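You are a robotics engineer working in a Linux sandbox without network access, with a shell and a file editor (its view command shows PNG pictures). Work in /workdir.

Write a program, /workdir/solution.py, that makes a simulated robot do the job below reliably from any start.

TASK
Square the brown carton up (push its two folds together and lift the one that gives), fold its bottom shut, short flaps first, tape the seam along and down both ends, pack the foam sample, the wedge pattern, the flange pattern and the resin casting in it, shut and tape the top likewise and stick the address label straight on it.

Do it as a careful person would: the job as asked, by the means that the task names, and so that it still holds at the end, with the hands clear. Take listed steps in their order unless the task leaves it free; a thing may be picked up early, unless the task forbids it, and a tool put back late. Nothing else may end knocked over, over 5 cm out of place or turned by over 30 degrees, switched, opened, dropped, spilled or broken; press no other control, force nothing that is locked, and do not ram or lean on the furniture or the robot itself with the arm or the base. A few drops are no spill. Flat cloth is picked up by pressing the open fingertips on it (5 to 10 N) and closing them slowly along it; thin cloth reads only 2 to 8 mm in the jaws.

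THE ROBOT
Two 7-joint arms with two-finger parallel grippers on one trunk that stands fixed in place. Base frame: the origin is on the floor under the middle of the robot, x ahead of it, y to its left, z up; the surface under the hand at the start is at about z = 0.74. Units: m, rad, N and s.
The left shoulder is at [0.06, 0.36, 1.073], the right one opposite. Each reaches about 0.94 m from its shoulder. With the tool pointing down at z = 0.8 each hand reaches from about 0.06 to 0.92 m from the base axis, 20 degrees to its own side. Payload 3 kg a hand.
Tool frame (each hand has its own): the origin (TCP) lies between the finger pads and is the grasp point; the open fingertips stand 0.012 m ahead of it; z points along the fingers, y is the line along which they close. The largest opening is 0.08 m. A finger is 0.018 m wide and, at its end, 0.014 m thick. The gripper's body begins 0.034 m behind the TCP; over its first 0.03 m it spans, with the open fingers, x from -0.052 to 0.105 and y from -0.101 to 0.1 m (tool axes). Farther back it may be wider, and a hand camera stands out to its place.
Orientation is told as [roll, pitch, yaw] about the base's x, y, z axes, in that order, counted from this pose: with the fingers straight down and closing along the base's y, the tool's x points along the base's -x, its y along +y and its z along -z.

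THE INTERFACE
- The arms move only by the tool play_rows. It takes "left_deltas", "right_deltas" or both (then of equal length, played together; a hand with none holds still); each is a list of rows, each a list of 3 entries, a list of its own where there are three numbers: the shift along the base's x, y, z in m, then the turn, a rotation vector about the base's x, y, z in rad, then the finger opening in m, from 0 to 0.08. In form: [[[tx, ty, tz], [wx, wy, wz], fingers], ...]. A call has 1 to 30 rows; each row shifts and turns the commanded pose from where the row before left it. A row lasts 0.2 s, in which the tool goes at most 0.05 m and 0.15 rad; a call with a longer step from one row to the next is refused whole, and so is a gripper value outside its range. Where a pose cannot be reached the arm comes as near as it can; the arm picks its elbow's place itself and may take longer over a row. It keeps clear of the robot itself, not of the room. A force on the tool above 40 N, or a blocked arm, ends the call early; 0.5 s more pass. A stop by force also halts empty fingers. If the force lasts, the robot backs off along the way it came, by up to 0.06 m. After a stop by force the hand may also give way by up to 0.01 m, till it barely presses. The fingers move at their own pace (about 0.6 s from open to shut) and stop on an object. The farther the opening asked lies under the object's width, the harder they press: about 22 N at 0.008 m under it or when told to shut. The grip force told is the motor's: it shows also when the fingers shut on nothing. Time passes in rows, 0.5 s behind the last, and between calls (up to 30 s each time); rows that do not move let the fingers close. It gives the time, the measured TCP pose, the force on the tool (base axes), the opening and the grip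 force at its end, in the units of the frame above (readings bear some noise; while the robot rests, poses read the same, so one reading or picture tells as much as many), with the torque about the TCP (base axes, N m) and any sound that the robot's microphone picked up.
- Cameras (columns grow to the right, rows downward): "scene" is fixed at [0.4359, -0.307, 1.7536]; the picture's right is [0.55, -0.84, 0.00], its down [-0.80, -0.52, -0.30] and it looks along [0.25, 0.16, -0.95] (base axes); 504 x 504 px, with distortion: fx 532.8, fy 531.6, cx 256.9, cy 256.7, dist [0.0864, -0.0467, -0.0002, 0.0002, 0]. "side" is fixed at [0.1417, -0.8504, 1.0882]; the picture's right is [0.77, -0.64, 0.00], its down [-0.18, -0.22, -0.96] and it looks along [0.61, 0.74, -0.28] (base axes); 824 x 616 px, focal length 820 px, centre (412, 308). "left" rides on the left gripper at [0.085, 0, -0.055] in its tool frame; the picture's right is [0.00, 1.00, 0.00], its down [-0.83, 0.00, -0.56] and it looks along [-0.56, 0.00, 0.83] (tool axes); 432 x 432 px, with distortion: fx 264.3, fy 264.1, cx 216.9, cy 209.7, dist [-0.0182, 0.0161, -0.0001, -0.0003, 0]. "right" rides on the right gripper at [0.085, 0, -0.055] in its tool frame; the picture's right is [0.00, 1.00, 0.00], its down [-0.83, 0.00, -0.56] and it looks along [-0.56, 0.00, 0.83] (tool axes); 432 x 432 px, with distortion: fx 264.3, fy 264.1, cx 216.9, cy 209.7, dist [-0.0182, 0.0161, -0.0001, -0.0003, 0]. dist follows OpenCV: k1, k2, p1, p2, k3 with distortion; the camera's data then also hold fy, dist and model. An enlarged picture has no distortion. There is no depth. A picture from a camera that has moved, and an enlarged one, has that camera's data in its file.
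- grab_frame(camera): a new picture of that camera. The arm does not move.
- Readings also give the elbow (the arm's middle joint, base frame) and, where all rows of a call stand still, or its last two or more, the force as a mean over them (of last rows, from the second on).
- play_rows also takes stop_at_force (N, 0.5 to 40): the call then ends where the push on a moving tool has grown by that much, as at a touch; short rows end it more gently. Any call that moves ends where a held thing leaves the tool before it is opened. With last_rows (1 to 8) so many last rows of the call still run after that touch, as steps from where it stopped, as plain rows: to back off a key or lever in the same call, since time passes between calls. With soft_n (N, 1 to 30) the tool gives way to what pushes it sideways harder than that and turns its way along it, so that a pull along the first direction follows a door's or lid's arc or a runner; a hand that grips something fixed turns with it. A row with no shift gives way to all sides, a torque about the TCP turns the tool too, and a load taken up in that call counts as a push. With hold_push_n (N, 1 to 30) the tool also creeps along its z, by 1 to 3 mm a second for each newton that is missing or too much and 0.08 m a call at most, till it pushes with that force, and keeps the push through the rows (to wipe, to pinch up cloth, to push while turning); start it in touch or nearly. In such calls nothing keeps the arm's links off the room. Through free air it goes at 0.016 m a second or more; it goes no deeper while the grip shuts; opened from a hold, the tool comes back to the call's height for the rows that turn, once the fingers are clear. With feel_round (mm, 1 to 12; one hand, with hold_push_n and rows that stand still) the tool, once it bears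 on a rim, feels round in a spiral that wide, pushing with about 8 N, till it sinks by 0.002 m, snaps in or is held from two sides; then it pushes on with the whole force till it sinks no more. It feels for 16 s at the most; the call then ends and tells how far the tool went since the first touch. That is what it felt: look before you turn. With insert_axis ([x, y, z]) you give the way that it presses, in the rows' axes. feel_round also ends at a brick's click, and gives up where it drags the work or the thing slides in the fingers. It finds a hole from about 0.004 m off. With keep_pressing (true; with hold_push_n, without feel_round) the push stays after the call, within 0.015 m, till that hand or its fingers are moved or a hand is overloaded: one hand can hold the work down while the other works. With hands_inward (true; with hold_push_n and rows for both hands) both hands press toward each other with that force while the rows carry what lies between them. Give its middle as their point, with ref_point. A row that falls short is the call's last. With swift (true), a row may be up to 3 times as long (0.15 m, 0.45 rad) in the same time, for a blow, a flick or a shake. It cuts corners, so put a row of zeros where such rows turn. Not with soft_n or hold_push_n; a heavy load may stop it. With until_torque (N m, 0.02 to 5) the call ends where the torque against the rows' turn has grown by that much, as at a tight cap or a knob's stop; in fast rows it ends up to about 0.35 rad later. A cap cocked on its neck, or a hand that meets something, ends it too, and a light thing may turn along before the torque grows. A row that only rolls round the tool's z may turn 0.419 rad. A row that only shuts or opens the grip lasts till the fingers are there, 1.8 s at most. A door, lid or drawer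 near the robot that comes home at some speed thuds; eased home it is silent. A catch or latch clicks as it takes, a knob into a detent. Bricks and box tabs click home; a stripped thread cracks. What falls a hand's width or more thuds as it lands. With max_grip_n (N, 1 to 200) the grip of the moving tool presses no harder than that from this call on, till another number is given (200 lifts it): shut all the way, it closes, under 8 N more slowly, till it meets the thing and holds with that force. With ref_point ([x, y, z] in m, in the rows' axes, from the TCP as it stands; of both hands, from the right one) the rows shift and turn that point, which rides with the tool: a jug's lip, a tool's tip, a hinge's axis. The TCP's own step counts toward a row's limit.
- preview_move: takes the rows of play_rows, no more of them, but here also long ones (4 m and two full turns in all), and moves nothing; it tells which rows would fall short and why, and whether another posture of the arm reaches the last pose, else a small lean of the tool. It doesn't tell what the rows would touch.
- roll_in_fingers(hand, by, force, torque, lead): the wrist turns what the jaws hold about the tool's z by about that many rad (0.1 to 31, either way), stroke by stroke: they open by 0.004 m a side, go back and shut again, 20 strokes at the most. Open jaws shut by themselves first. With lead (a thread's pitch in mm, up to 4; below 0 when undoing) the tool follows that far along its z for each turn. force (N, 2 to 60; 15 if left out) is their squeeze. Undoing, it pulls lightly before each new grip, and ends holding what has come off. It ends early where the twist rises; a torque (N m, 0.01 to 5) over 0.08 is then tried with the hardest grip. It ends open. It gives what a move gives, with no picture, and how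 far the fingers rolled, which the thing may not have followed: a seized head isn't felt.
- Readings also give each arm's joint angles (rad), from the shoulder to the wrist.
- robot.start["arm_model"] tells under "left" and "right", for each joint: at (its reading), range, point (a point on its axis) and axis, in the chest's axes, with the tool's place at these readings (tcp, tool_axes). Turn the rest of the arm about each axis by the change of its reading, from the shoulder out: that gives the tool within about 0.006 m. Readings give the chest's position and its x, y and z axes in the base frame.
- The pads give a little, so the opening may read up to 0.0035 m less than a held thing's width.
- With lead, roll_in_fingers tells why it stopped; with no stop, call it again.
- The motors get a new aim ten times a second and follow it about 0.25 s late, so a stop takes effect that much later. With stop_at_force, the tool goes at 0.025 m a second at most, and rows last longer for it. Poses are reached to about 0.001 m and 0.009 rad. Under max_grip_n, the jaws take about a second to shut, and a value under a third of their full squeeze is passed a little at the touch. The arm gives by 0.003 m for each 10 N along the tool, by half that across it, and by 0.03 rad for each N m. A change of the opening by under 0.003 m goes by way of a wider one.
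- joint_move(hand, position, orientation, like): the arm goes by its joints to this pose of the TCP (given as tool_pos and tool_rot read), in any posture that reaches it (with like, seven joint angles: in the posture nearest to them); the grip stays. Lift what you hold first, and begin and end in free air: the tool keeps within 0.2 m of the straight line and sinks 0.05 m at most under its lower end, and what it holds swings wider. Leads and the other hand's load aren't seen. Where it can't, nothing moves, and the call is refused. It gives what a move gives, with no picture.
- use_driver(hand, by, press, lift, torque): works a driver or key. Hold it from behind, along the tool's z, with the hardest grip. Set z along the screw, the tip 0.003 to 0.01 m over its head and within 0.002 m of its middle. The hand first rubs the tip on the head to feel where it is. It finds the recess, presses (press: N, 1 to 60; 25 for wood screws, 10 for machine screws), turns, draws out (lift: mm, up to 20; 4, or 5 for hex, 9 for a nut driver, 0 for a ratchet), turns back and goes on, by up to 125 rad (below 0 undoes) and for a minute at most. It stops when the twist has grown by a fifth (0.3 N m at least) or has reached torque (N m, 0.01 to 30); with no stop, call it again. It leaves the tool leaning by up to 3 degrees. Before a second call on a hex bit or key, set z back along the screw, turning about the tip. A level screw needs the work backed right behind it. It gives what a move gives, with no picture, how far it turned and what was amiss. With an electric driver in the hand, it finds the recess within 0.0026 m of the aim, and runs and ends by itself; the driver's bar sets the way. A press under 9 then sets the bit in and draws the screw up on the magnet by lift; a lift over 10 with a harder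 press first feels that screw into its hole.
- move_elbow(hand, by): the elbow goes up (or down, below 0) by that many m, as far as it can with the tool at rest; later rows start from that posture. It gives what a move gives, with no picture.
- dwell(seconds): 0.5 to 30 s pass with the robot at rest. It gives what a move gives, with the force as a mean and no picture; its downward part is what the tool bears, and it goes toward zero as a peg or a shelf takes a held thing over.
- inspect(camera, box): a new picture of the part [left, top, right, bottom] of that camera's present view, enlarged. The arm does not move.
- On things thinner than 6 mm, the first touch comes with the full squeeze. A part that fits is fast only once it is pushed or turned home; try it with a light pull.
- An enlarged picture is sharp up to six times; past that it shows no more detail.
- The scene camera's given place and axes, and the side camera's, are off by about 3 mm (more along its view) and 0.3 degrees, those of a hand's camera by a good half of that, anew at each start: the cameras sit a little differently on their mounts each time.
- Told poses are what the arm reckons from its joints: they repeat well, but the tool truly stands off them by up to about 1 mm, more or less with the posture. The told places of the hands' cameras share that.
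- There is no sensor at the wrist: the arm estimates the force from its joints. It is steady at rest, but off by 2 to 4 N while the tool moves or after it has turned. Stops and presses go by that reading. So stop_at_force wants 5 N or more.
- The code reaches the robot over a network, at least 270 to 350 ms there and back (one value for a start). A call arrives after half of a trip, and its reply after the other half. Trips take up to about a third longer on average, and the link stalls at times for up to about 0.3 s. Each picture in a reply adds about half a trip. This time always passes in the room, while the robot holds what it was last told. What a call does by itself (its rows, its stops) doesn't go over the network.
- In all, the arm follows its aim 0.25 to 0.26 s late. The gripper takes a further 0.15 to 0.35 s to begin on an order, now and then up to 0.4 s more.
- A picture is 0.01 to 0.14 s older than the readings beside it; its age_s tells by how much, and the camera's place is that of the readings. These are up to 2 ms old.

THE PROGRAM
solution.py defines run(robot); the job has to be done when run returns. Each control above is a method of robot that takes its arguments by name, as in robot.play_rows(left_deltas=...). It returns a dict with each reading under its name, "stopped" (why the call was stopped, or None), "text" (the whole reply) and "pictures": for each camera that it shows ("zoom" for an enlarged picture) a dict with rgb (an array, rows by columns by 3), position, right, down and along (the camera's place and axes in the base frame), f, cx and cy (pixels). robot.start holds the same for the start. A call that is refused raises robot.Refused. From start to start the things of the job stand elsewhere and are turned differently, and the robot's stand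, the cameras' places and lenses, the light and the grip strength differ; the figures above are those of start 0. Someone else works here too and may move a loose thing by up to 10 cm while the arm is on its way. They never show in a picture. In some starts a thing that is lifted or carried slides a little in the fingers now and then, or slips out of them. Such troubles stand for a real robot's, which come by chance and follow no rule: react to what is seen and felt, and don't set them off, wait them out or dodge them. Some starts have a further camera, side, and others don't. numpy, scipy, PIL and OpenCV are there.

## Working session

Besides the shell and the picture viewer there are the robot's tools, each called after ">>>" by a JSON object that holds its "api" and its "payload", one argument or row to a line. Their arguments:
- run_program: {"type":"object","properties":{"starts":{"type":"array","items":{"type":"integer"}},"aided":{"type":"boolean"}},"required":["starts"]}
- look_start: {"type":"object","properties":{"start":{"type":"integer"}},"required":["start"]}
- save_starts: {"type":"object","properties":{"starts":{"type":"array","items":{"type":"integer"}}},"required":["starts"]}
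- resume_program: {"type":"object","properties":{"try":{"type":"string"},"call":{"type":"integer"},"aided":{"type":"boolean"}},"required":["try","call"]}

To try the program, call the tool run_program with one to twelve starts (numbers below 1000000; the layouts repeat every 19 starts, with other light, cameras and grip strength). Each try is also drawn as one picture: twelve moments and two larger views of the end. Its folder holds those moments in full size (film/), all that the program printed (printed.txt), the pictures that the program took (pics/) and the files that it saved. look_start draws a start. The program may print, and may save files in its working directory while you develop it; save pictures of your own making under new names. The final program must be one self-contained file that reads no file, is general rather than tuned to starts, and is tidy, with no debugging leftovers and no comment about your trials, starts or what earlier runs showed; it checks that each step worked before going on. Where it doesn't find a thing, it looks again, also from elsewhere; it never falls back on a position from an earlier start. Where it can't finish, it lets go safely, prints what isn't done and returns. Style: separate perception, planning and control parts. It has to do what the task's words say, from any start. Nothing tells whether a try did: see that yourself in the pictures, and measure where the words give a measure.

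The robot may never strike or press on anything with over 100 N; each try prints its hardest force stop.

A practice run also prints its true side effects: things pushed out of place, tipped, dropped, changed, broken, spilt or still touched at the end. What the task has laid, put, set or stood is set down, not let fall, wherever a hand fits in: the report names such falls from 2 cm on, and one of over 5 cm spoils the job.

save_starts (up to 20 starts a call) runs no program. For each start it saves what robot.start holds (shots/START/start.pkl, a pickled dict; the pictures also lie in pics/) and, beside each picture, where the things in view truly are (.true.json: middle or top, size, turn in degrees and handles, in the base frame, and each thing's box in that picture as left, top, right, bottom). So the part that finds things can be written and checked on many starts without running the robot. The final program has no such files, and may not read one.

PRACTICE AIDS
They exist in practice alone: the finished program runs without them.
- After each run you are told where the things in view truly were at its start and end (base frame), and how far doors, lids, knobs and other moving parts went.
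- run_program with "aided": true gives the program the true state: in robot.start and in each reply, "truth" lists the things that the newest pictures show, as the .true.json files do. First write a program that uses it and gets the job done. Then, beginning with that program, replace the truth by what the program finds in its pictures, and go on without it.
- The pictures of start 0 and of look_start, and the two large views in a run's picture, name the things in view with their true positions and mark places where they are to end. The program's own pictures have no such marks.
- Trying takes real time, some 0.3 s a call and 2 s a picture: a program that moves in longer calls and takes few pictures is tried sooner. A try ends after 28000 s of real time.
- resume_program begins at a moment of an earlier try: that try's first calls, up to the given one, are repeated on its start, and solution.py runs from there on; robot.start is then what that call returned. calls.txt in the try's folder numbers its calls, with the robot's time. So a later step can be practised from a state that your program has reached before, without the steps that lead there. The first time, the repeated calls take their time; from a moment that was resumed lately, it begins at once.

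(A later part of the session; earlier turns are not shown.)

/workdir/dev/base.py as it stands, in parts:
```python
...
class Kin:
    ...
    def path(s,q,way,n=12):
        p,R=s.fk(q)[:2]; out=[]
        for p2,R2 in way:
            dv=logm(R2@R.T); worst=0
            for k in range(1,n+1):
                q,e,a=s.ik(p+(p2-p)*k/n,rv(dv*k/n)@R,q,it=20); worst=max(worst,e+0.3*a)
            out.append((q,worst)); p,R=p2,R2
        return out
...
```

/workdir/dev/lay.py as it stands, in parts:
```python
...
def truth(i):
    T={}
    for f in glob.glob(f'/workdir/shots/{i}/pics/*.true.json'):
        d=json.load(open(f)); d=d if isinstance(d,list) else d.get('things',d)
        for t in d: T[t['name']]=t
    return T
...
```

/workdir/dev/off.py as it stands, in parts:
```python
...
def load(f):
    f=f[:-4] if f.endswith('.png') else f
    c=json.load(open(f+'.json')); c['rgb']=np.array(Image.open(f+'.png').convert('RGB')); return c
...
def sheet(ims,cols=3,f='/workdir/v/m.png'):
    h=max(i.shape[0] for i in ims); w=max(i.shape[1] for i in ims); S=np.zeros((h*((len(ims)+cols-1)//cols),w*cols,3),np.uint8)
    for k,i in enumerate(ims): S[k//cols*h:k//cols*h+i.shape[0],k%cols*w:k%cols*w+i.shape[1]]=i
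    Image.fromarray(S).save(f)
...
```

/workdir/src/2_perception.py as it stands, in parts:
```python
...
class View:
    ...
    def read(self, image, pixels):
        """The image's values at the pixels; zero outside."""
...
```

```bash
cd /workdir && cat src/4_control.py dev/hook.py build.sh res.py sm.sh dev/ed.py
```

```text
# ======================================================================
# Control: the arms
# ======================================================================

ROW_SHIFT, ROW_TURN = 0.04, 0.14
SHORTFALLS = 8                   # small ones that a stroke may have


class Arms:
    """Plays strokes, and keeps track of where each hand has been told to be."""

    def __init__(self, robot):
        self.robot = robot
        self.reply = robot.start
        self.sounds = []
        self.aim = {hand: self.pose(hand).jaws(float(np.clip(self.opening(hand), 0, 0.08)))
                    for hand in HANDS}

    def pose(self, hand):
        turn = Rotation.from_euler("xyz", self.reply[f"{hand}_tool_rot"]).as_matrix()
        return Pose(np.array(self.reply[f"{hand}_tool_pos"], float), turn @ DOWN)

    def opening(self, hand):
        return self.reply[f"{hand}_gripper_width"]

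    def force(self, hand):
        return np.array(self.reply[f"{hand}_ft_force"], float)

    def off_aim(self, hand, goal, distance=0.01):
        pose = self.pose(hand)
        return (np.linalg.norm(pose.p - goal.p) > distance
                or np.linalg.norm(rotation_vector(pose.R @ goal.R.T)) > 6 * distance)

    def trim(self, hand):
        """Count further moves from where the hand really is."""
        self.aim[hand] = self.pose(hand).jaws(self.aim[hand].grip)

    @staticmethod
    def turning(hand, start, goal):
        """Orientations on the way as a function of the share, going round the side the wrist allows."""
        if max(start.R[2, 2], goal.R[2, 2]) > -0.4:
            turn = rotation_vector(goal.R @ start.R.T)
            return lambda share: Rotation.from_rotvec(turn * share).as_matrix() @ start.R
        yaws = [twist(hand, pose)[0] for pose in (start, goal)]
        leans = [rotation_vector(spin(Z, -yaw) @ pose.R @ DOWN) for yaw, pose in zip(yaws, (start, goal))]
        return lambda share: (spin(Z, yaws[0] + share * (yaws[1] - yaws[0]))
                              @ Rotation.from_rotvec(leans[0] + share * (leans[1] - leans[0])).as_matrix() @ DOWN)

    def divided(self, stroke):
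        """The stroke with a pose for each moving hand in each row."""
        now = {hand: self.aim[hand] for index, hand in enumerate(HANDS) if any(pair[index] for pair in stroke)}
        rows = []
        for pair in stroke:
            goals = {hand: pair[HANDS.index(hand)] or now[hand] for hand in now}
            ways = {hand: self.turning(hand, now[hand], goal) for hand, goal in goals.items()}
            count = max(max(goal.rows, np.linalg.norm(goal.p - now[hand].p) / ROW_SHIFT,
                            *(np.linalg.norm(rotation_vector(ways[hand](s + 0.01) @ ways[hand](s).T))
                              * 100 / ROW_TURN for s in (0, 0.5, 0.99))) for hand, goal in goals.items())
            for share in np.linspace(0, 1, int(np.ceil(count - 1e-6)) + 1)[1:]:
                rows.append({hand: Pose(now[hand].p + share * (goal.p - now[hand].p), ways[hand](share),
                                        float(now[hand].grip if goal.grip is None else goal.grip))
                             for hand, goal in goals.items()})
            now = rows[-1]
        return rows

    def send(self, rows, **options):
        """Play up to 30 rows, and give the number of those that were begun."""
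        deltas = {}
        for hand in rows[0]:
            poses = [self.aim[hand]] + [row[hand] for row in rows]
            deltas[f"{hand}_deltas"] = [[(b.p - a.p).tolist(), rotation_vector(b.R @ a.R.T).tolist(), b.grip]
                                        for a, b in zip(poses, poses[1:])]
        self.reply = self.robot.play_rows(**deltas, **options)
        for line in re.findall(r"heard:(.*)", self.reply["text"]):
            self.sounds += re.findall(r"\w+", line)
        ended = re.search(r"(?:stopped in|arm can:) row (\d+)", f"{self.reply['stopped']} {self.reply['text']}")
        count = min(int(ended.group(1)), len(rows)) if ended else len(rows)
        self.aim.update(rows[count - 1])
        return count

    def play(self, stroke, **options):
        """Play a stroke in the base frame; raise Trouble if it is stopped or falls well short."""
        rows, self.sounds = self.divided(stroke), []
        for _ in range(len(rows) // 30 + SHORTFALLS):
            rows = rows[self.send(rows[:30], **options):]
            short = re.findall(r"(left|right) hand out of reach", self.reply["text"])
            astray = any(self.off_aim(hand, self.aim[hand], 0.02) for hand in short)
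            for hand in HANDS if self.reply["stopped"] else short:
                self.trim(hand)
            if self.reply["stopped"] or astray:
                break
            if not rows:
                return
            rows = self.divided([tuple(map(row.get, HANDS)) for row in rows])
        raise Trouble(self.reply["stopped"] or "a pose is out of reach")

    def move(self, hand, *poses):
        self.play(alone(hand, *poses))

    def try_play(self, stroke, **options):
        try:
            self.play(stroke, **options)
        except Trouble:
            return False
        return True

    def feel(self, hand, *poses):
        """Move slowly through the poses, but no farther than to a touch."""
        try:
            self.play(alone(hand, *poses), stop_at_force=8)
        except Trouble as trouble:
            if "changed by" not in str(trouble):
                raise

    def travel(self, pair):
        """Go through free air, rising early, and end with elbow and wrist in a plain posture."""
        halfway = tuple(goal and Pose(self.aim[hand].p + (goal.p - self.aim[hand].p)
                                      * (0.35, 0.35, 0.8 if goal.p[2] > self.aim[hand].p[2] else 0.1),
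                                      self.turning(hand, self.aim[hand], goal)(0.3))
                        for hand, goal in zip(HANDS, pair))
        self.try_play([halfway, pair])
        for hand, goal in zip(HANDS, pair):
            joints = self.reply[f"{hand}_joint angles"]
            if goal and (self.off_aim(hand, goal) or abs(joints[2]) > 0.9 or abs(joints[4]) > 0.9):
                self.reposture(hand, goal)

    def reposture(self, hand, goal):
        azimuth = bearing(goal.p - SHOULDERS[hand])
        turns = np.radians([-azimuth, twist(hand, goal)[0] - azimuth]) * SIDES[hand]
        try:
            self.reply = self.robot.joint_move(
                hand=hand, position=goal.p.tolist(), like=[turns[0], 0.0, 0.0, 2.1, 0.0, 1.0, turns[1]],
                orientation=Rotation.from_matrix(goal.R @ DOWN).as_euler("xyz").tolist())
        except self.robot.Refused:
            pass
        self.trim(hand)
        if self.off_aim(hand, goal):
            raise Trouble(f"the {hand} hand can't get into place")

    def back_off(self):
        """Take both hands off whatever they touch, and up."""
        for hand in HANDS:
            pose = self.aim[hand]
            away = Z if pose.R[2, 2] < -0.85 else unit(0.5 * Z - pose.R[:, 2])
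            self.try_play(alone(hand, pose.shifted(0.03 * away).slow(4)))
        for hand in HANDS:
            pose = self.aim[hand]
            inward = unit((SHOULDERS[hand] - pose.p) * (1, 1, 0)) * 0.04 * (stretch(hand, pose) > 0.62)
            rise = max(1.07 - pose.p[2], 0.06)
            self.try_play(alone(hand, pose.up(0.6 * rise).slow(8), pose.up(rise).shifted(inward).slow(4)))

    def picture(self, hand):
        reply = self.robot.grab_frame(camera=hand)
        return reply["pictures"][hand]


# ---------------- development hook ----------------
import sys, os, json, pickle, time, traceback
np.set_printoptions(precision=3, suppress=True, linewidth=200)
_LOG = open("log.txt", "a", buffering=1)
_D = {"calls": 0, "truth": {}, "time": 0.0, "pic": 0}
STOP_AT = 99
SUBST = True


def log(*a):
    print("[%d %.0f]" % (_D["calls"], _D["time"]), *a, file=_LOG)


def where():
    f = sys._getframe(); n = []
    while f:
        if f.f_code.co_name not in ("run", "attempt", "<lambda>", "play", "move", "try_play", "call", "_play", "where", "_see", "send", "wrapped", "_attempt") and isinstance(f.f_locals.get("self"), (Job, Arms)):
            n.append(f.f_code.co_name)
        f = f.f_back
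    return "/".join(n[::-1])


def mm(v):
    return ",".join("%.0f" % (1000 * x) for x in v)


def pl(p):
    return "None" if p is None else "%.0f,%.0f,%.1f" % (p[0] * 1000, p[1] * 1000, p[2])


class Spy:
    def __init__(self, robot):
        self.r = robot; self.Refused = robot.Refused; self.start = robot.start; self.take(robot.start)

    def take(self, reply):
        _D["time"] = reply.get("time", _D["time"])
        for t in reply.get("truth") or []:
            _D["truth"][t["name"]] = dict(t, seen=_D["calls"])

    def __getattr__(self, name):
        def call(**kw):
            try:
                reply = getattr(self.r, name)(**kw)
            except self.Refused as e:
                log("REFUSED", name, str(e)[:200]); raise
            _D["calls"] += 1
            self.take(reply)
            if name == "grab_frame":
                _D["pic"] += 1
            if name == "joint_move":
                log("JM", where(), kw["hand"], mm(kw["position"]), np.round(reply[kw["hand"] + "_joint angles"], 1), reply["stopped"])
            if name == "play_rows":
                s = ""
                for h in HANDS:
                    if h + "_deltas" in kw:
                        s += " %s%s F%s w%.0f q%s" % (h[0], mm(reply[h + "_tool_pos"]), ",".join("%.0f" % x for x in reply[h + "_ft_force"]), 1000 * reply[h + "_gripper_width"], ",".join("%.1f" % x for x in reply[h + "_joint angles"]))
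                        n = len(kw[h + "_deltas"])
                heard = re.findall(r"heard:(.*)", reply["text"])
                short = re.findall(r"[^\n]*short by[^\n]*", reply["text"])
                if short:
                    open("short.txt", "a").write(reply["text"] + "\n")
                    short = [re.sub(r"hand out of reach.*?\(", "", short[0])]
                log(" ", where(), n, s, *heard, *(["STOP", reply["stopped"]] if reply["stopped"] else []), *(["SHORT", short[0][:200]] if short else []))
            return reply
        return call


def true_carton():
    T = _D["truth"]
    if "brown carton" not in T or "brown carton inside" not in T:
        return None
    walls = sorted([t for n, t in T.items() if n.endswith(" wall")], key=lambda t: -t["seen"])
    if not walls:
        return None
    F = vec(*T["brown carton"]["centre"]); up = -unit(walls[0]["axis"]); a = heading(T["brown carton"]["yaw"])
    a = unit(a - up * (a @ up)); w = np.cross(a, up)
    th = walls[0]["now"] if "back" not in walls[0]["name"] else 180 - walls[0]["now"]
    if th < 78 and w[2] > 0.9:
        return Place(F[0], F[1], T["brown carton"]["yaw"]), 0.0, th, None
    if w @ (vec(*T["brown carton inside"]["top"]) - F) < 0:
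        a, w = -a, -w
    c = F + w * (0.00175 + 0.08 * sin(th)) + a * 0.08 * cos(th)
    place = Place(c[0], c[1], wrap(bearing(a) + 90, 180) - 90)
    flaps = [np.nan] * 4
    for n, t in T.items():
        if n.endswith("flap") and t["pivot"][2] > c[2] + 0.03 and abs(up[2]) > 0.9 and t["seen"] > _D["calls"] - 3:
            q = place.to_local(t["pivot"])
            flaps[int(q[0] > 0) if abs(q[0]) > 0.06 else 2 + int(q[1] > 0)] = t["now"]
    return place, c[2] - TABLE, th, vec(*flaps)


def true_place(name):
    t = _D["truth"].get(name)
    if t is None or t["seen"] < _D["calls"] - 6:
        return None
    if "gun" in name:
        return Place(*t["handles"][0][:2], t["yaw"])
    return Place(*t["centre"][:2], t["yaw"] + 90 * ("label" in name))


def diff(a, b, period=360):
    return "-" if a is None or b is None else "d%.1f,%.1f,%.1f" % (1000 * (a.x - b.x), 1000 * (a.y - b.y), wrap(a.yaw - b.yaw, period))


_see_carton = Job.see_carton


def _see(self, height, *stages):
    t0 = time.process_time()
    try:
        r = _see_carton(self, height, *stages)
    except Trouble:
        tc = true_carton(); log("SEE FAIL", tc and (pl(tc[0]), tc[1:])); raise
    tc = true_carton()
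    log("SEE", where(), pl(self.carton), "stage", r[0], np.round(r[1]), "score %.2f" % _D.get("score", 0), *((diff(self.carton, tc[0]), "h%.0f a%.0f" % (1000 * tc[1], tc[2]), tc[3] if tc[3] is None else np.round(tc[3])) if tc else ()), "cpu%.1f" % (time.process_time() - t0))
    return r


Job.see_carton = _see


def watch(name, show):
    fn = globals()[name]

    def wrapped(*a, **k):
        t0 = time.process_time()
        r = fn(*a, **k)
        try:
            out = show(r, *a, **k)
            if isinstance(out, list):
                log("SUBST", name); r = out[1]; out = out[0]
            if out is not None:
                log(name.upper(), out, "cpu%.1f" % (time.process_time() - t0))
        except Exception:
            log("hook error", name, traceback.format_exc()[-300:])
        return r
    globals()[name] = wrapped


def s_place(true_name):
    def show(r, *a, **k):
        t = true_place(true_name); text = pl(r) + " " + diff(r, t)
        if SUBST and t and (r is None or r.distance(t) > 0.02 or abs(wrap(r.yaw - t.yaw)) > 10):
            return [text + " true " + pl(t), t]
        return text
    return show


def s_item(r, views, item, near=None, area=None):
    name = [n for n in ITEMS if ITEMS[n].colour == item.colour][0]; t = true_place(name)
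    return "%s %s %s %s" % (name.split()[0], pl(r and r.place), diff(r and r.place, t, 360 if "wedge" in name else 180), r and round(r.score, 2))


def s_flat(r, *a, **k):
    t = true_carton()
    return "%s %s %s" % (pl(r and r.place), diff(r and r.place, t and t[0]), r and round(r.score, 2))


def s_locate(r, views, colour, *a, **k):
    if colour == "card" and r:
        _D["score"] = r.score if _D.get("score_at") != _D["calls"] else max(r.score, _D["score"]); _D["score_at"] = _D["calls"]


def s_handle(r, view, tool, *a, **k):
    t = _D["truth"].get("red tape gun"); s = "None" if r is None else "%.1f %s" % (r[0], mm(r[1:]))
    if t and t["seen"] >= _D["calls"] - 1:
        d = tool.R.T @ (vec(*t["centre"]) - vec(*t["handles"][0]))
        s += " true slip %.1f handle at %s" % (np.degrees(np.arctan2(d[2], -d[0])), mm(tool.R.T @ (vec(*t["handles"][0]) - tool.p)))
    return s


def s_label(r, view, tool):
    t = _D["truth"].get("address label")
    if r is None:
        return "None"
    return "middle %s yaw %.1f" % (mm(tool.carry(r.p)), bearing(tool.R @ r.R[:, 0])) + (" true %s %s" % (mm(t["centre"]), t["yaw"] + 90) if t else "")


def plain(x):
    if isinstance(x, tuple) and hasattr(x, "_fields"):
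        return {"@": type(x).__name__, "v": [plain(v) for v in x]}
    if isinstance(x, dict):
        return {k: plain(v) for k, v in x.items()}
    if isinstance(x, (list, tuple)):
        return type(x)(plain(v) for v in x)
    return x


def rich(x):
    if isinstance(x, dict) and "@" in x:
        r = globals()[x["@"]](*[rich(v) for v in x["v"]])
        if x["@"] == "Item":
            return next((i for i in ITEMS.values() if i.colour == r.colour and np.allclose(i.hi, r.hi)), r)
        return r
    if isinstance(x, dict):
        return {k: rich(v) for k, v in x.items()}
    if isinstance(x, (list, tuple)):
        return type(x)(rich(v) for v in x)
    return x


def things_line():
    tc = true_carton(); out = []
    for n in ITEMS:
        t = _D["truth"].get(n)
        if t and tc:
            out.append("%s %s y%.0f t%.0f" % (n[:2], mm(tc[0].to_local(t["centre"])), wrap(t["yaw"] - tc[0].yaw), t["tilt"]))
    return " | ".join(out)


def run(robot):
    for name, show in dict(find_gun=s_place("red tape gun"), find_label=s_place("address label"), find_item=s_item, find_flat_carton=s_flat, locate=s_locate,
                           handle_seen=s_handle, label_seen=s_label, gun_seen=lambda r, *a: str(r), tape_cover=lambda r, *a: str(np.round(r, 3)),
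                           find_table=lambda r, *a: mm(r), packed_span=lambda r, *a: str(r and mm(r)) + " " + things_line(), find_stuck_label=lambda r, *a: str(r),
                           plan_layout=lambda r, *a: " ".join(map(pl, r[:3])), plan_parking=lambda r, *a: pl(r), plan_drag=lambda r, *a: pl(r[0]), plan_labelling=lambda r, *a: pl(r)).items():
        if name in globals():
            watch(name, show)
    spy = Spy(robot); job = Job(spy); first = 0
    number = int(re.search(r"start(\d+)", os.getcwd()).group(1))
    if robot.start["time"] > 0:
        path = json.load(open("/workdir/dev/resume.json"))[str(number)]
        state = rich(pickle.load(open(path, "rb"))); first = state.pop("step"); _D["calls"] = state.pop("calls"); job.arms.aim = state.pop("aim")
        job.__dict__.update(state)
    steps = job.steps(); names = [n for n, _ in steps]
    job.steps = lambda: steps[first:STOP_AT]
    _attempt_ = job.attempt; _let_go = job.let_go

    def _attempt(name, step):
        k = names.index(name); log("STEP", k, name)
        pickle.dump(plain(dict({a: v for a, v in job.__dict__.items() if a not in ("arms", "steps", "attempt", "let_go")}, step=k, calls=_D["calls"], aim=job.arms.aim)), open("ck%d.pkl" % k, "wb"))
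        return _attempt_(name, step)

    def let_go():
        log("TROUBLE", str(sys.exc_info()[1])[:200])
        for cam in ("side", "scene"):
            try:
                spy.grab_frame(camera=cam)
            except robot.Refused:
                pass
        _let_go()
    job.attempt, job.let_go = _attempt, let_go
    try:
        if "main" in globals():
            main(job, number)
        else:
            job.run()
        if STOP_AT < len(steps):
            _attempt(names[STOP_AT], lambda: None)
    except Exception:
        log("CRASH", traceback.format_exc()[-700:])
    log("END", things_line())
#!/bin/bash
# build.sh [dev [extra.py]]
cd /workdir
cat src/1_geometry.py src/2_perception.py src/2b_finders.py src/3_planning.py src/3b_layout.py src/4_control.py src/5_job.py > /tmp/core.py
if [ "$1" = dev ]; then cat /tmp/core.py dev/hook.py $2 > solution.py; elif [ "$1" = final ]; then cp /tmp/core.py solution.py; fi
python3 -m py_compile /tmp/core.py solution.py
#!/usr/bin/env python3
# res.py step run_dir...  -> sets dev/resume.json and prints the call numbers
import sys,json,pickle,re,os
f='/workdir/dev/resume.json'; R=json.load(open(f)) if os.path.exists(f) else {}
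for d in sys.argv[2:]:
    p=f'/workdir/runs/{d}/ck{sys.argv[1]}.pkl'; R[re.search(r'start(\d+)',d).group(1)]=p; print(d,pickle.load(open(p,'rb'))['calls'])
json.dump(R,open(f,'w'))
#!/bin/bash
# sm.sh run_prefix [pattern] : summary lines of logs
for d in /workdir/runs/$1*; do echo "== $(basename $d): $(grep STEP $d/log.txt | tail -1) / $(tail -1 $d/log.txt | cut -c1-12)"; grep -E "${2:-TROUBLE|CRASH|Error|SUBST|REFUSED|FAIL}" $d/log.txt | cut -c1-${3:-170} | head -${4:-6}; done
G='/workdir/src/1_geometry.py'; V='/workdir/src/2_perception.py'; F='/workdir/src/2b_finders.py'; P='/workdir/src/3_planning.py'; L='/workdir/src/3b_layout.py'; C='/workdir/src/4_control.py'; J='/workdir/src/5_job.py'; H='/workdir/dev/hook.py'
def sub(f,a,b,n=1):
    s=open(f).read(); assert s.count(a)>=1,(f,a); open(f,'w').write(s.replace(a,b) if n==0 else s.replace(a,b,n))
def span(f,a,b,new):
    """replace from the start of a to the start of b (b None = end of file)"""
    s=open(f).read(); i=s.index(a); j=len(s) if b is None else s.index(b,i+1); open(f,'w').write(s[:i]+new+s[j:])
```

```bash
cd /workdir && cat src/5_job.py
```

```text
# ======================================================================
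# The job
# ======================================================================

ATTEMPTS = 6
WHOLE_TABLE = (0.3, 1.0, -0.62, 0.36)
SHORT_FOLDED, ALL_FOLDED = (68, 68, 0, 0), (88, 88, 45, 45)
FLARED = (0, 0, -31, -24)


class Job:
    """The steps.  Each begins by looking at how things stand, so that it can be tried again."""

    def __init__(self, robot):
        self.arms = Arms(robot)
        self.white = {}
        self.table = self.layout = self.carton = self.label = self.gun = self.gun_home = None
        self.items = {}              # name: shape and place of what is still on the table
        self.carried = None          # hand and pose at which the item in it was taken
        self.stowed = set()          # items that have been carried to the carton
        self.handle = None           # the gun's handle as seen when it was taken
        self.has_label = False
        self.lift = 0.11             # at which items are carried

    def steps(self):
        packing = [(f"pack the {stowing.name}", lambda stowing=stowing: self.pack(stowing))
                   for stowing in PACKING]
        return [("find the things", self.survey),
                ("make room for the carton", self.make_room),
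                ("square the carton up", self.square_up),
                ("stand the carton bottom up", self.stand_up),
                ("fold the bottom shut", lambda: self.fold_flaps(STILTS)),
                ("tape the bottom", lambda: self.tape(STILTS)),
                ("turn the carton upright", self.turn_upright),
                ("open the top wide", self.flare),
                *packing,
                ("fold the top shut", lambda: self.fold_flaps(SHUT)),
                ("tape the top", lambda: self.tape(SHUT)),
                ("stick the label on", self.stick_label),
                ("press the label down and check it", self.check_label)]

    def run(self):
        steps = self.steps()
        while steps and self.attempt(*steps[0]):
            steps.pop(0)
        print("Not done: " + "; ".join(name for name, _ in steps) if steps else "All done.")

    def attempt(self, name, step):
        for _ in range(ATTEMPTS):
            try:
                step()
                return True
            except (Trouble, self.arms.robot.Refused) as trouble:
                print(f"Could not {name}: {trouble}")
                self.let_go()
        return False

    def let_go(self):
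        """Take the hands clear and put down what they hold."""
        try:
            self.arms.back_off()
            if self.handle is not None and self.arms.opening("right") > 0.012:
                self.arms.travel((survey_poses(0.55)[0], None))
                self.return_gun()
            if self.carried and self.arms.opening(self.carried[0]) > 0.012:
                self.put_down(*self.carried)
        except (Trouble, self.arms.robot.Refused) as trouble:
            print(f"Could not let go as planned: {trouble}")
            self.arms.back_off()
        if self.arms.opening("right") < 0.012:
            self.handle = None
        self.carried = None

    # ---- Looking ----

    def look(self, *hands):
        views = []
        for hand in hands or HANDS:
            view = View(self.arms.picture(hand), self.white.get(hand))
            for other in HANDS:
                parts = hand_parts(self.arms.opening(other))[:4 if other == hand else None]
                view.hide([self.arms.pose(other).carry(part) for part in parts])
            self.white[hand] = view.white
            self.arms.trim(hand)
            views.append(view)
        return views

    def look_over_table(self):
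        views = []
        for x in (0.56, 0.76):
            self.arms.travel(survey_poses(x))
            views += self.look()
        return views

    def survey(self):
        self.white = {}
        views = self.look_over_table()
        carton = find_flat_carton(views, (*WHOLE_TABLE[:3], 0.1))
        self.gun = self.gun_home = find_gun(views, (0.3, 1.0, -0.9, 0.0))
        self.label = find_label(views, (0.5, 1.05, -0.3, 0.35))
        items = {name: find_item(views, item, area=WHOLE_TABLE) for name, item in ITEMS.items()}
        things = {"carton": carton, "tape gun": self.gun, "label": self.label, **items}
        if not all(things.values()):
            raise Trouble("can't see the " + ", ".join(name for name in things if not things[name]))
        self.carton = carton.place
        self.items = {name: (ITEMS[name], found.place) for name, found in items.items()}
        self.table = find_table(views, placed(lying_carton(2))(self.carton)
                                + placed([GUN_HANDLE, GUN_ROLL, GUN_NOSE])(self.gun)
                                + [place.to_base(part) for item, place in self.items.values()
                                   for part in item.parts])
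        self.layout = plan_layout(self.table, self.fixtures())

    def fixtures(self):
        return (board_boxes(self.table) + [Box.about(self.label, [FEEDER, LABEL])]
                + [Box.about(self.gun, [part]) for part in (GUN_HANDLE, GUN_ROLL, GUN_NOSE)])

    def obstacles(self, but=None):
        return self.fixtures() + [Box.about(place, item.parts)
                                  for name, (item, place) in self.items.items() if name != but]

    def see_carton(self, height, *stages):
        """Look at the carton from both ends; a stage is a shape and its likely states.

        Gives the index of the stage that fits best, its state and the views.
        """
        for area in (None, around(self.carton, 0.16)):
            poses = carton_view_poses(self.carton, height)
            self.arms.travel(raised(poses, 0.05) if area else poses)
            views = self.look()
            yaws = np.arange(-45, 46, 9) + self.carton.yaw
            finds = [locate(views, "card", shape, states, self.carton, area, yaws) for shape, states in stages]
            best = max(filter(None, finds), key=lambda found: found.score, default=None)
            if best and (area or best.score > 0.7):
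                self.carton = best.place
                return [found is best for found in finds].index(True), best.state, views
        raise Trouble("can't make out the carton")

    def see_flaps(self, middle, *states):
        stage = (lambda flaps: standing_carton(middle, flaps), states)
        return self.see_carton(middle + 0.02, stage)[1:]

    def seek_item(self, name):
        """Look for an item round its last place, and then all over the table."""
        place = self.items[name][1]
        x, y = np.clip(place.x, 0.5, 0.72), np.clip(place.y, 0.0, 0.25)
        self.arms.travel((looking(vec(x, y, TABLE), -10, 75, 0.42).jaws(0.08), None))
        for views in (lambda: self.look("left"), self.look_over_table):
            seen = views()
            finds = [(find_item(seen, item, area=WHOLE_TABLE), item) for item in ITEMS[name].postures()]
            finds = [(found.score + 0.08 * (item is ITEMS[name]), item, found.place)
                     for found, item in finds if found]
            if finds:
                self.items[name] = max(finds, key=lambda find: find[0])[1:]
                return
        raise Trouble(f"can't see the {name}")

    # ---- Moving items ----

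    def pick(self, name, plan):
        """Take an item up with the grasp that plan(item, place) gives; None if it gives none."""
        for _ in range(ATTEMPTS):
            item, place = self.items[name]
            grasp = plan(item, place)
            if grasp is None:
                return None
            hand, pose = grasp.hand, grasp.pose.at(place)
            self.arms.move(hand, pose.up(self.lift + 0.02), pose.up(0.065))
            found = find_item(self.look(hand), item, place)
            if not found or found.place.distance(place) > 0.015 or abs(wrap(found.place.yaw - place.yaw)) > 15:
                self.arms.move(hand, pose.up(self.lift))
                self.make_way(hand)
                self.seek_item(name)
                continue
            self.items[name] = item, found.place
            pose = grasp.pose.at(found.place)
            self.arms.move(hand, pose.up(0.035).slow(2), pose.slow(4), pose.jaws(0.0).slow(5))
            if abs(self.arms.opening(hand) - item.width) < 0.012:
                self.carried = hand, pose
                self.arms.move(hand, pose.jaws(0.0).up(0.03).slow(3), pose.jaws(0.0).up(self.lift))
                if self.arms.opening(hand) > 0.012:
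                    return grasp
            self.carried = None
            self.arms.move(hand, self.arms.aim[hand].jaws(pose.grip).slow(3), pose.up(self.lift))
        raise Trouble(f"can't get hold of the {name}")

    def make_way(self, hand):
        if hand == "right":
            self.arms.travel((None, survey_poses(0.56)[1]))

    def put_down(self, hand, pose):
        """Lower what the hand holds at this pose until it bears, and let go."""
        held = pose.jaws(0.0)
        self.arms.move(hand, held.up(self.lift), held.up(0.05), held.up(0.025).slow(3))
        self.arms.feel(hand, held.up(-0.001))
        self.carried = None
        self.arms.move(hand, self.arms.aim[hand].jaws(pose.grip).slow(4), pose.up(0.04).slow(2), pose.up(self.lift))
        self.make_way(hand)

    def park(self, name, beside, room=None):
        """Move an item to where it is out of the room and can be packed from, or else a stage nearer."""
        lean = next(stowing.lean for stowing in PACKING if stowing.name == name)
        later = carton_box(self.layout.work)
        boxes = self.obstacles(name) + beside
        spots = []

        def plan(item, place):
            grasp = plan_grasp(item, place, boxes, HANDS, (0, 12, -12, 24, -24, -34), (0, 14, -14), (0, 1, -1))
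            if grasp.room < -0.015:
                return None
            spot = plan_parking(item, place, grasp, lean, self.table, boxes, later, room)
            if grasp.hand == "right":
                spot = spot or plan_parking(item, place, grasp, 0, self.table, boxes)
                self.arms.travel((looking(vec(0.55, 0.4, TABLE), 0, 72, 0.5), None))
            spots.append(spot)
            return spot and grasp

        grasp = self.pick(name, plan)
        if grasp:
            self.put_down(grasp.hand, grasp.held.at(spots[-1]))
            self.items[name] = self.items[name][0], spots[-1]

    def make_room(self):
        """Move the items that lie where the carton and the hands will be."""
        drag = plan_drag(self.carton, self.layout.squaring, self.fixtures())[1]
        room = underside(self.layout.room, swept(drag[::3]))
        flat = [Box.about(self.carton, lying_carton(2))]
        leans = {stowing.name: stowing.lean for stowing in PACKING}
        for name in 3 * sorted(self.items, key=lambda name: -self.items[name][1].y):
            item, place = self.items[name]
            boxes = self.fixtures() + carton_box(self.layout.work)
            if (Box.about(place, item.parts).gap(room) < 0.012
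                    or plan_grasp(item, place, boxes, ("left",), (leans[name],)).room < 0.003):
                self.park(name, flat, room)

    # ---- The carton ----

    def see_lying_carton(self):
        """The angle to which the lying carton is opened."""
        return self.see_carton(0.04, (lying_shape, [(2,), (20,), (45,), (68,)]))[1][0]

    def still_there(self, angle):
        """Whether the cameras, close over the carton, show it where it was."""
        points = self.carton.to_base(inner_points(lying_carton(angle), 400))
        signs = evidence(self.look(), "card", points)
        return np.sum(signs < -0.5) < 0.12 * np.sum(np.abs(signs) > 0.5)

    def square_up(self):
        goal = self.layout.squaring
        tips = iter((0.0045, 0.006, 0.0035))
        for _ in range(9):
            angle = self.see_lying_carton()
            if angle > 55:
                return
            if angle < 25 and (self.carton.distance(goal) > 0.012 or abs(wrap(self.carton.yaw - goal.yaw)) > 4):
                end, stroke = plan_drag(self.carton, goal, self.obstacles())
                self.arms.play(stroke[:1])
                if self.still_there(angle):
                    self.arms.play(stroke[1:])
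                    self.carton = end
                continue
            hover, lift, bend = (at(self.carton, stroke) for stroke in
                                 squaring_strokes(angle if angle > 6 else 2, next(tips, 0.0045)))
            self.arms.play(hover)
            if self.still_there(angle) and not self.arms.try_play(lift + bend):
                self.arms.back_off()
        raise Trouble("it doesn't stay open")

    def carry(self, turn, pivot, end):
        self.arms.play(carrying_stroke(turn, self.carton, pivot, end))
        self.carton = end

    def stand_up(self):
        standing = (lambda flaps: standing_carton(STILTS, flaps), [OPEN])
        stage, state, _ = self.see_carton(0.08, standing, (lying_shape, [(68,), (85,)]))
        if stage == 1:
            self.carton = Place(*self.carton.to_base(X * cos(state[0]) * WIDTH / 2)[:2], self.carton.yaw)
            pivot = Place(*self.layout.squaring.to_base(X * 0.03)[:2], self.layout.squaring.yaw)
            self.carry(STAND_UP, pivot, self.layout.work)
            self.see_carton(STILTS + 0.02, standing)

    def fold_flaps(self, middle):
        begun = OPEN if middle == STILTS else FLARED
        states = [begun, SHORT_FOLDED[:2] + begun[2:], ALL_FOLDED[:3] + begun[3:], ALL_FOLDED]
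        flaps, _ = self.see_flaps(middle, *states)
        if min(flaps[:2]) < 32 and max(flaps[2:]) < 15:
            self.arms.play(at(self.carton, short_flap_stroke(middle, 130 if middle == STILTS else 120)))
            flaps, _ = self.see_flaps(middle, *states)
            if min(flaps[:2]) < 32:
                raise Trouble("a short flap is still up")
        if min(flaps[2:]) < 28:
            near, far = np.minimum(flaps[2:] - 3, (20, 0))
            self.arms.play(at(self.carton, long_flap_stroke(self.carton, middle, near, far)))
            flaps, _ = self.see_flaps(middle, *states)
        if min(flaps[2:]) < 28:
            raise Trouble("a long flap is still up")

    def turn_upright(self):
        stages = [rigid(standing_carton(STILTS, CLOSED)), rigid(lying_carton(90, CLOSED)),
                  (lambda flaps: standing_carton(SHUT, flaps), [OPEN])]
        for _ in range(4):
            stage = self.see_carton(0.1, *stages)[0]
            if stage == 0:
                self.carry(LAY_DOWN, self.layout.turning, self.layout.turning)
            elif stage == 1:
                self.carry(SET_UPRIGHT, self.layout.turning, self.layout.work)
            else:
                return
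        raise Trouble("it doesn't turn over")

    def flare(self):
        flaps, _ = self.see_flaps(SHUT, OPEN, FLARED)
        if max(flaps[2:]) > -12:
            self.arms.play(at(self.carton, flaring_stroke()))
            flaps, _ = self.see_flaps(SHUT, OPEN, FLARED)
        if max(flaps[2:]) > -12:
            raise Trouble("a long flap is still in the way")

    # ---- Taping ----

    def take_gun(self):
        for _ in range(ATTEMPTS):
            grasp = Pose(self.gun.origin, self.gun.axes, 0.08).holding(gun_hold())
            self.arms.travel((None, grasp.shifted(-0.03 * heading(self.gun.yaw)).up(0.2)))
            gun = find_gun(self.look("right"), around(self.gun, 0.13))
            if gun is None:
                self.arms.travel((None, survey_poses(0.7)[1]))
                self.gun = find_gun(self.look("right"), (0.3, 1.0, -0.9, 0.1)) or self.gun
                continue
            self.gun = gun
            grasp = Pose(gun.origin, gun.axes, 0.08).holding(gun_hold())
            self.arms.move("right", grasp.shifted(-0.02 * heading(gun.yaw)).up(0.08))
            if handle_at(self.look("right"), gun) < 0.3:
                continue
            grasp = grasp.jaws(0.05)
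            self.arms.move("right", grasp.up(0.045).slow(2), grasp.slow(5), grasp.jaws(0.0).slow(5))
            if 0.016 < self.arms.opening("right") < 0.028:
                self.handle = handle_seen(self.look("right")[0], self.arms.pose("right"))
                if self.handle is not None:
                    self.arms.move("right", grasp.jaws(0.0).up(0.03).slow(4), grasp.jaws(0.0).up(0.1).slow(3))
                    return
            self.arms.move("right", grasp.slow(3), grasp.up(0.1))
        raise Trouble("can't get hold of the tape gun")

    def gun_slip(self):
        """By how much the gun has turned and sunk in the fingers since it was taken."""
        seen = handle_seen(self.look("right")[0], self.arms.pose("right"), self.handle)
        if seen is None:
            raise Trouble("the tape gun is not in the hand")
        return (seen - self.handle)[:2]

    def return_gun(self):
        if self.arms.aim["right"].R[2, 2] > -0.9:
            top = max(self.arms.aim["right"].p[2] - TABLE - 0.22, 2 * SHUT)
            way = gun_way(self.carton, min(top, STILTS + SHUT) + 0.03)
            self.arms.move("right", *way[::-1])
        rest = Pose(self.gun_home.origin, self.gun_home.axes)
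        self.arms.move("right", rest.holding(gun_hold()).up(0.1).slow(14))
        slip, deeper = self.gun_slip()
        rest = rest.holding(gun_hold(slip, 0, deeper))
        self.arms.move("right", rest.up(0.04).slow(3), rest.up(0.015).slow(3))
        self.arms.feel("right", rest.up(-0.001))
        self.gun, self.handle = self.gun_home, None
        self.arms.move("right", self.arms.aim["right"].jaws(0.05).slow(4), rest.up(0.04).slow(2), rest.up(0.2))

    def lay_tape(self, top):
        place = self.carton
        way = gun_way(place, top)
        self.arms.move("right", way[0].slow(14), *way[1:])
        slip, deeper = self.gun_slip()
        seen = gun_seen(self.look("left")[0], self.arms.pose("right"), slip, deeper)
        along = seen[1] if seen is not None and abs(seen[1]) > 0.007 else 0.0
        if abs(slip) > 16 or deeper > 0.01 or abs(along) > 0.018:
            raise Trouble("the tape gun has slid in the fingers")
        hold = gun_hold(slip, along, deeper)
        strokes = Taping(*(at(place, stroke) for stroke in taping_strokes(top, hold)))
        self.arms.play(strokes.hold_flaps)
        self.arms.play(strokes.anchor)
        if "rip" not in self.arms.sounds:
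            strokes = Taping(*(at(place, stroke) for stroke in taping_strokes(top, hold, 0.004)))
            self.arms.play(strokes.anchor)
        for stroke in strokes[2:]:
            self.arms.play(stroke)

    def see_shut_carton(self, middle):
        """Gives the views; the long flaps may stand up, but their angle is not measured."""
        stages = [rigid(standing_carton(middle, flaps)) for flaps in (CLOSED, ALL_FOLDED)]
        return self.see_carton(middle + 0.02, *stages)[2]

    def taped(self, middle):
        seam, left, right = tape_cover(self.see_shut_carton(middle), self.carton, middle + SHUT)
        return seam > 0.85 and min(left, right) > 0.026

    def tape(self, middle):
        if not self.taped(middle):
            self.take_gun()
            self.lay_tape(middle + SHUT)
            self.return_gun()
            if not self.taped(middle):
                raise Trouble("the tape is not on all the way")

    # ---- Packing ----

    def look_inside(self, item):
        """Look down into the carton, take its place anew, and give the item's span in it."""
        for _ in range(2):
            self.arms.travel(inside_view_poses(self.carton))
            views = self.look()
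            found = locate(views, "card", lambda flaps: standing_carton(SHUT, flaps), [FLARED], self.carton)
            if found:
                self.carton = found.place
                return packed_span(views[0], self.carton, item)
            self.see_flaps(SHUT, FLARED)
        raise Trouble("can't see into the carton")

    def pack(self, stowing):
        name, self.lift = stowing.name, 0.21
        if name in self.stowed and self.look_inside(ITEMS[name]):
            del self.items[name]
            return
        self.arms.travel((None, inside_view_poses(self.carton)[1]))

        def plan(item, place):
            boxes = self.obstacles(name) + carton_box(self.carton)
            grasp = plan_grasp(item, place, boxes, ("left",), (stowing.lean,))
            return grasp if grasp.room > -0.003 else None

        if not self.pick(name, plan):
            self.park(name, carton_box(self.carton))
            raise Trouble("there was no room to take it")
        self.stowed.add(name)
        self.stow(stowing, self.items[name][0])
        if not self.look_inside(ITEMS[name]):
            raise Trouble("it is not in the carton")
        del self.items[name]

    def stow(self, stowing, item):
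        """Set the item in the left hand down in the carton, and push it aside for the next."""
        def hand(tilt, lean, height, x=None):
            return inside(tilt, lean, height, x).at(self.carton)

        lean = stowing.lean
        self.arms.move("left", hand(0, lean, 0.25), hand(0, lean, 0.15), hand(0, lean, 0.11).slow(3))
        self.arms.trim("left")
        for tilt in (stowing.tilt, stowing.tilt / 2, 0):
            low = FLOOR + item.hi[2] * cos(tilt) + item.hi[1] * abs(sin(tilt))
            self.arms.move("left", hand(0, lean, low + 0.055).slow(2), hand(tilt, lean, low + 0.042).slow(4))
            self.arms.feel("left", hand(tilt, lean, low))
            if self.arms.pose("left").p[2] < TABLE + low + 0.012 or tilt == 0:
                break
            self.arms.move("left", hand(tilt, lean, low + 0.045).slow(3))
        self.carried = None
        released = self.arms.aim["left"].jaws(self.arms.opening("left") + 0.011)
        self.arms.move("left", released.slow(4), hand(tilt, lean, max(0.072, released.p[2] - TABLE + 0.02)).slow(3))
        if stowing.push and tilt == stowing.tilt:
            tilt, x, opening = stowing.push
            lean = 5
            self.arms.move("left", hand(tilt, lean, 0.068).jaws(0.0).slow(6), hand(tilt, lean, 0.06))
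            self.arms.feel("left", hand(tilt, lean, 0.038))
            if self.arms.pose("left").p[2] < TABLE + 0.046:
                upright = hand(0, lean, 0.038, x)
                self.arms.move("left", upright.slow(5), *[upright.jaws(grip).slow(2) for grip
                                                         in np.arange(0.02, opening + 0.001, 0.02)],
                               upright.jaws(max(opening - 0.03, 0)).slow(2))
        self.arms.move("left", hand(0, lean, 0.095).slow(5), hand(0, lean, 0.25))

    # ---- The label ----

    def take_label(self):
        for _ in range(ATTEMPTS):
            self.arms.travel(label_pick_stroke(self.label)[0][0])
            label = find_label(self.look("left"), around(self.label, 0.12))
            if label is None:
                self.label = find_label(self.look_over_table(), (0.5, 1.05, -0.3, 0.35)) or self.label
                continue
            moved, self.label = label.distance(self.label) > 0.015, label
            if not moved:
                there, away = label_pick_stroke(label)
                self.arms.play(there)
                self.has_label = True
                self.arms.play(away)
                return
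        raise Trouble("can't see the label on its feeder")

    def stick_label(self):
        if not self.has_label:
            self.see_shut_carton(SHUT)
            place = plan_labelling(self.table, self.fixtures(), self.label, self.carton)
            if place is not self.carton:
                self.carry(SHIFT, place, place)
                self.see_shut_carton(SHUT)
            self.take_label()
        hold = label_hold()
        watch = looking(self.carton.to_base(LABEL_SPOT + Z * 0.06), self.carton.yaw + 165, 50, 0.32)
        self.arms.play([(label_hover(hold, 0.08).at(self.carton), watch.jaws(0.08))])
        for height in (0.035, 0.025):
            self.arms.move("left", label_hover(hold, height).at(self.carton).slow(4))
            hold = label_seen(self.look("right")[0], self.arms.pose("left"))
            if hold is None:
                self.has_label = False
                raise Trouble("the label is not in the hand")
        if not self.arms.try_play(at(self.carton, labelling_stroke(hold))):
            self.arms.move("left", self.arms.aim["left"].jaws(0.012).slow(4))
            self.arms.back_off()

    def check_label(self):
        views = self.see_shut_carton(SHUT)
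        label = find_stuck_label(views, self.carton, LABEL_SPOT)
        if label is None:
            self.arms.play(at(self.carton, pressing_stroke()))
            raise Trouble("the label doesn't lie flat on the top")
        if abs(label[2]) > 6:
            print(f"The label is {abs(label[2]):.0f} degrees off straight.")


def run(robot):
    Job(robot).run()
```

```bash
cd /workdir && cat dev/off.py && cat dev/lay.py | head -30 && ls shots | tr '\n' ' ' && nproc && python3 - <<'E'
import json,glob
for i in range(19):
    fs=glob.glob(f'shots/{i}/**/*.true.json',recursive=True)
    T={}
    for f in fs:
        d=json.load(open(f)); d=d if isinstance(d,list) else d.get('things',d)
        for t in d: T[t['name']]=t
    l=[t for n,t in T.items() if 'leaflet' in n]
    g=T.get('red tape gun')
    print(i,[{k:v for k,v in t.items() if k not in('box','name')} for t in l] if i<2 else [(t['centre'],t['yaw']) for t in l], g and (g['handles'][0],g['yaw']))
E
```

```text
import sys,glob,json,time,pickle; sys.path.insert(0,'/workdir/dev')
exec(open('/tmp/core.py').read())
from lay import XE,truth
from PIL import Image
np.set_printoptions(precision=3,suppress=True,linewidth=170)
def load(f):
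    f=f[:-4] if f.endswith('.png') else f
    c=json.load(open(f+'.json')); c['rgb']=np.array(Image.open(f+'.png').convert('RGB')); return c
def toolof(v):
    A=np.array([[0,1,0],[-0.829,0,-0.559],[-0.559,0,0.829]]); R=v.axes.T@A; return Pose(v.position-R@vec(0.085,0,-0.055),R)
def handview(f,opening=0.08,white=None):
    v=View(load(f),white); P=toolof(v); v.hide([P.carry(p) for p in hand_parts(opening)[:4]]); return v
def draw(v,parts,im=None,k=2,col=(0,255,255)):
    if im is None: im=cv2.resize((v.rgb*(0.6+0.4*v.clear[...,None])).astype(np.uint8),None,fx=k,fy=k,interpolation=cv2.INTER_CUBIC)
    if parts:
        a,b,s,n=outline(v,parts,3); p=v.project(np.vstack(parts))
        for q in p[a]+s*(p[b]-p[a]): cv2.circle(im,tuple(int(round(x)) for x in (q+0.5)*k-0.5),0 if k<2 else 1,col,-1)
    return im
def sheet(ims,cols=3,f='/workdir/v/m.png'):
    h=max(i.shape[0] for i in ims); w=max(i.shape[1] for i in ims); S=np.zeros((h*((len(ims)+cols-1)//cols),w*cols,3),np.uint8)
    for k,i in enumerate(ims): S[k//cols*h:k//cols*h+i.shape[0],k%cols*w:k%cols*w+i.shape[1]]=i
    Image.fromarray(S).save(f)
def picfile(run,call):
    """file of the picture taken in this call of a fresh try"""
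    calls=[l.split() for l in open(f'/workdir/runs/{run}/calls.txt') if l[0].isdigit()]
    n=sum(c[3] in('grab_frame','inspect') for c in calls if int(c[0])<=call and int(c[0])>first_call(run))
    return sorted(f for f in glob.glob(f'/workdir/runs/{run}/pics/*.png') if '/000_' not in f)[n-1]
def first_call(run):
    return int(open(f'/workdir/runs/{run}/log.txt').readline()[1:].split()[0])
def sees(run,pat='SEE '):
    for l in open(f'/workdir/runs/{run}/log.txt'):
        if re.search(pat,l) and ' SEE ' in l and 'FAIL' not in l:
            w=l.split(); c=int(w[0][1:]); x,y,a=map(float,w[4].split(',')); yield c,Place(x/1000,y/1000,a),[handview(picfile(run,c-1)),handview(picfile(run,c))],l
import json,glob,numpy as np
XE=[.46,.41,.41,.46,.46,.31,.36,.46,.51,.36,.51,.46,.41,.41,.51,.41,.51,.36,.46]
def truth(i):
    T={}
    for f in glob.glob(f'/workdir/shots/{i}/pics/*.true.json'):
        d=json.load(open(f)); d=d if isinstance(d,list) else d.get('things',d)
        for t in d: T[t['name']]=t
    return T
if __name__=='__main__':
    for i in range(19):
        T=truth(i); s=f'{i:2} xe{XE[i]:.2f}'
        for n in('brown carton','label feeder','red tape gun','foam sample','wedge pattern','flange pattern','resin casting'):
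            t=T.get(n)
            if t is None: s+=f' {n[:2]} -'; continue
            c=t['handles'][0] if 'gun' in n else t['centre']; s+=f" {n[:2]} {c[0]*100:.0f},{c[1]*100:.0f}"+(f",{t['yaw']:.0f}" if n[:2] in('br','la') or 'gun' in n else '')
        print(s)
    print(truth(3)['label feeder'],truth(3)['wedge pattern'],truth(3)['resin casting'],truth(3)['flange pattern'])
0 1 10 11 12 13 14 15 16 17 18 2 3 4 5 6 7 8 9 2
0 [] None
1 [] None
2 [] None
3 [] None
4 [] None
5 [] None
6 [] None
7 [] None
8 [] None
9 [] None
10 [] None
11 [] None
12 [] None
13 [] None
14 [] None
15 [] None
16 [] None
17 [] None
18 [] None
```

```bash
cd /workdir && python3 - <<'E'
import sys; sys.path.insert(0,'dev')
from lay import *
print(list(truth(0)))
import os; print(os.listdir('shots/0'),os.listdir('shots/0/pics'))
for i in range(19):
    T=truth(i)
    l=[t for n,t in T.items() if 'leaflet' in n or 'board' in n]
    g=T.get('red tape gun')
    print(i,[{k:v for k,v in t.items() if k not in('box',)} for t in l] if i<1 else [(t['centre'],t['yaw']) for t in l], g and (g['handles'][0],g['yaw']))
E
```

```text
['brown carton', 'foam sample', 'brown carton inside', 'wedge pattern', 'flange pattern', 'resin casting', 'address label', 'brown carton left bottom flap', 'brown carton front bottom flap', 'brown carton back bottom flap', 'brown carton right bottom flap', 'brown carton left wall', 'brown carton back wall', 'label feeder', 'brown carton right wall']
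['start.pkl', 'pics'] ['000_scene.png', '000_left.json', '000_left.png', '000_side.true.json', '000_scene.json', '000_scene.true.json', '000_right.true.json', '000_right.png', '000_left.true.json', '000_side.json', '000_right.json', '000_side.png']
0 [] None
1 [] None
2 [] None
3 [] None
4 [] None
5 [] None
6 [] None
7 [] None
8 [] None
9 [] None
10 [] None
11 [] None
12 [] None
13 [] None
14 [] None
15 [] None
16 [] None
17 [] None
18 [] None
```

```bash
cd /workdir && ./build.sh && ls runs | tail -14 | tr '\n' ' ' && python3 - <<'E'
exec(open('dev/off.py').read())
ims=[]
for r in ('043_start0','044_start1','044_start3','044_start5','043_start8','044_start12'):
    fs=sorted(f for f in glob.glob(f'runs/{r}/pics/*right.png') if '/000_' not in f)
    if not fs: print(r); continue
    ims.append(load(fs[1])['rgb'])
sheet(ims,3)
E
```

```text
040_start3 041_start3 042_start3 043_start0 043_start1 043_start12 043_start3 043_start5 043_start8 044_start1 044_start12 044_start15 044_start3 044_start5 
```

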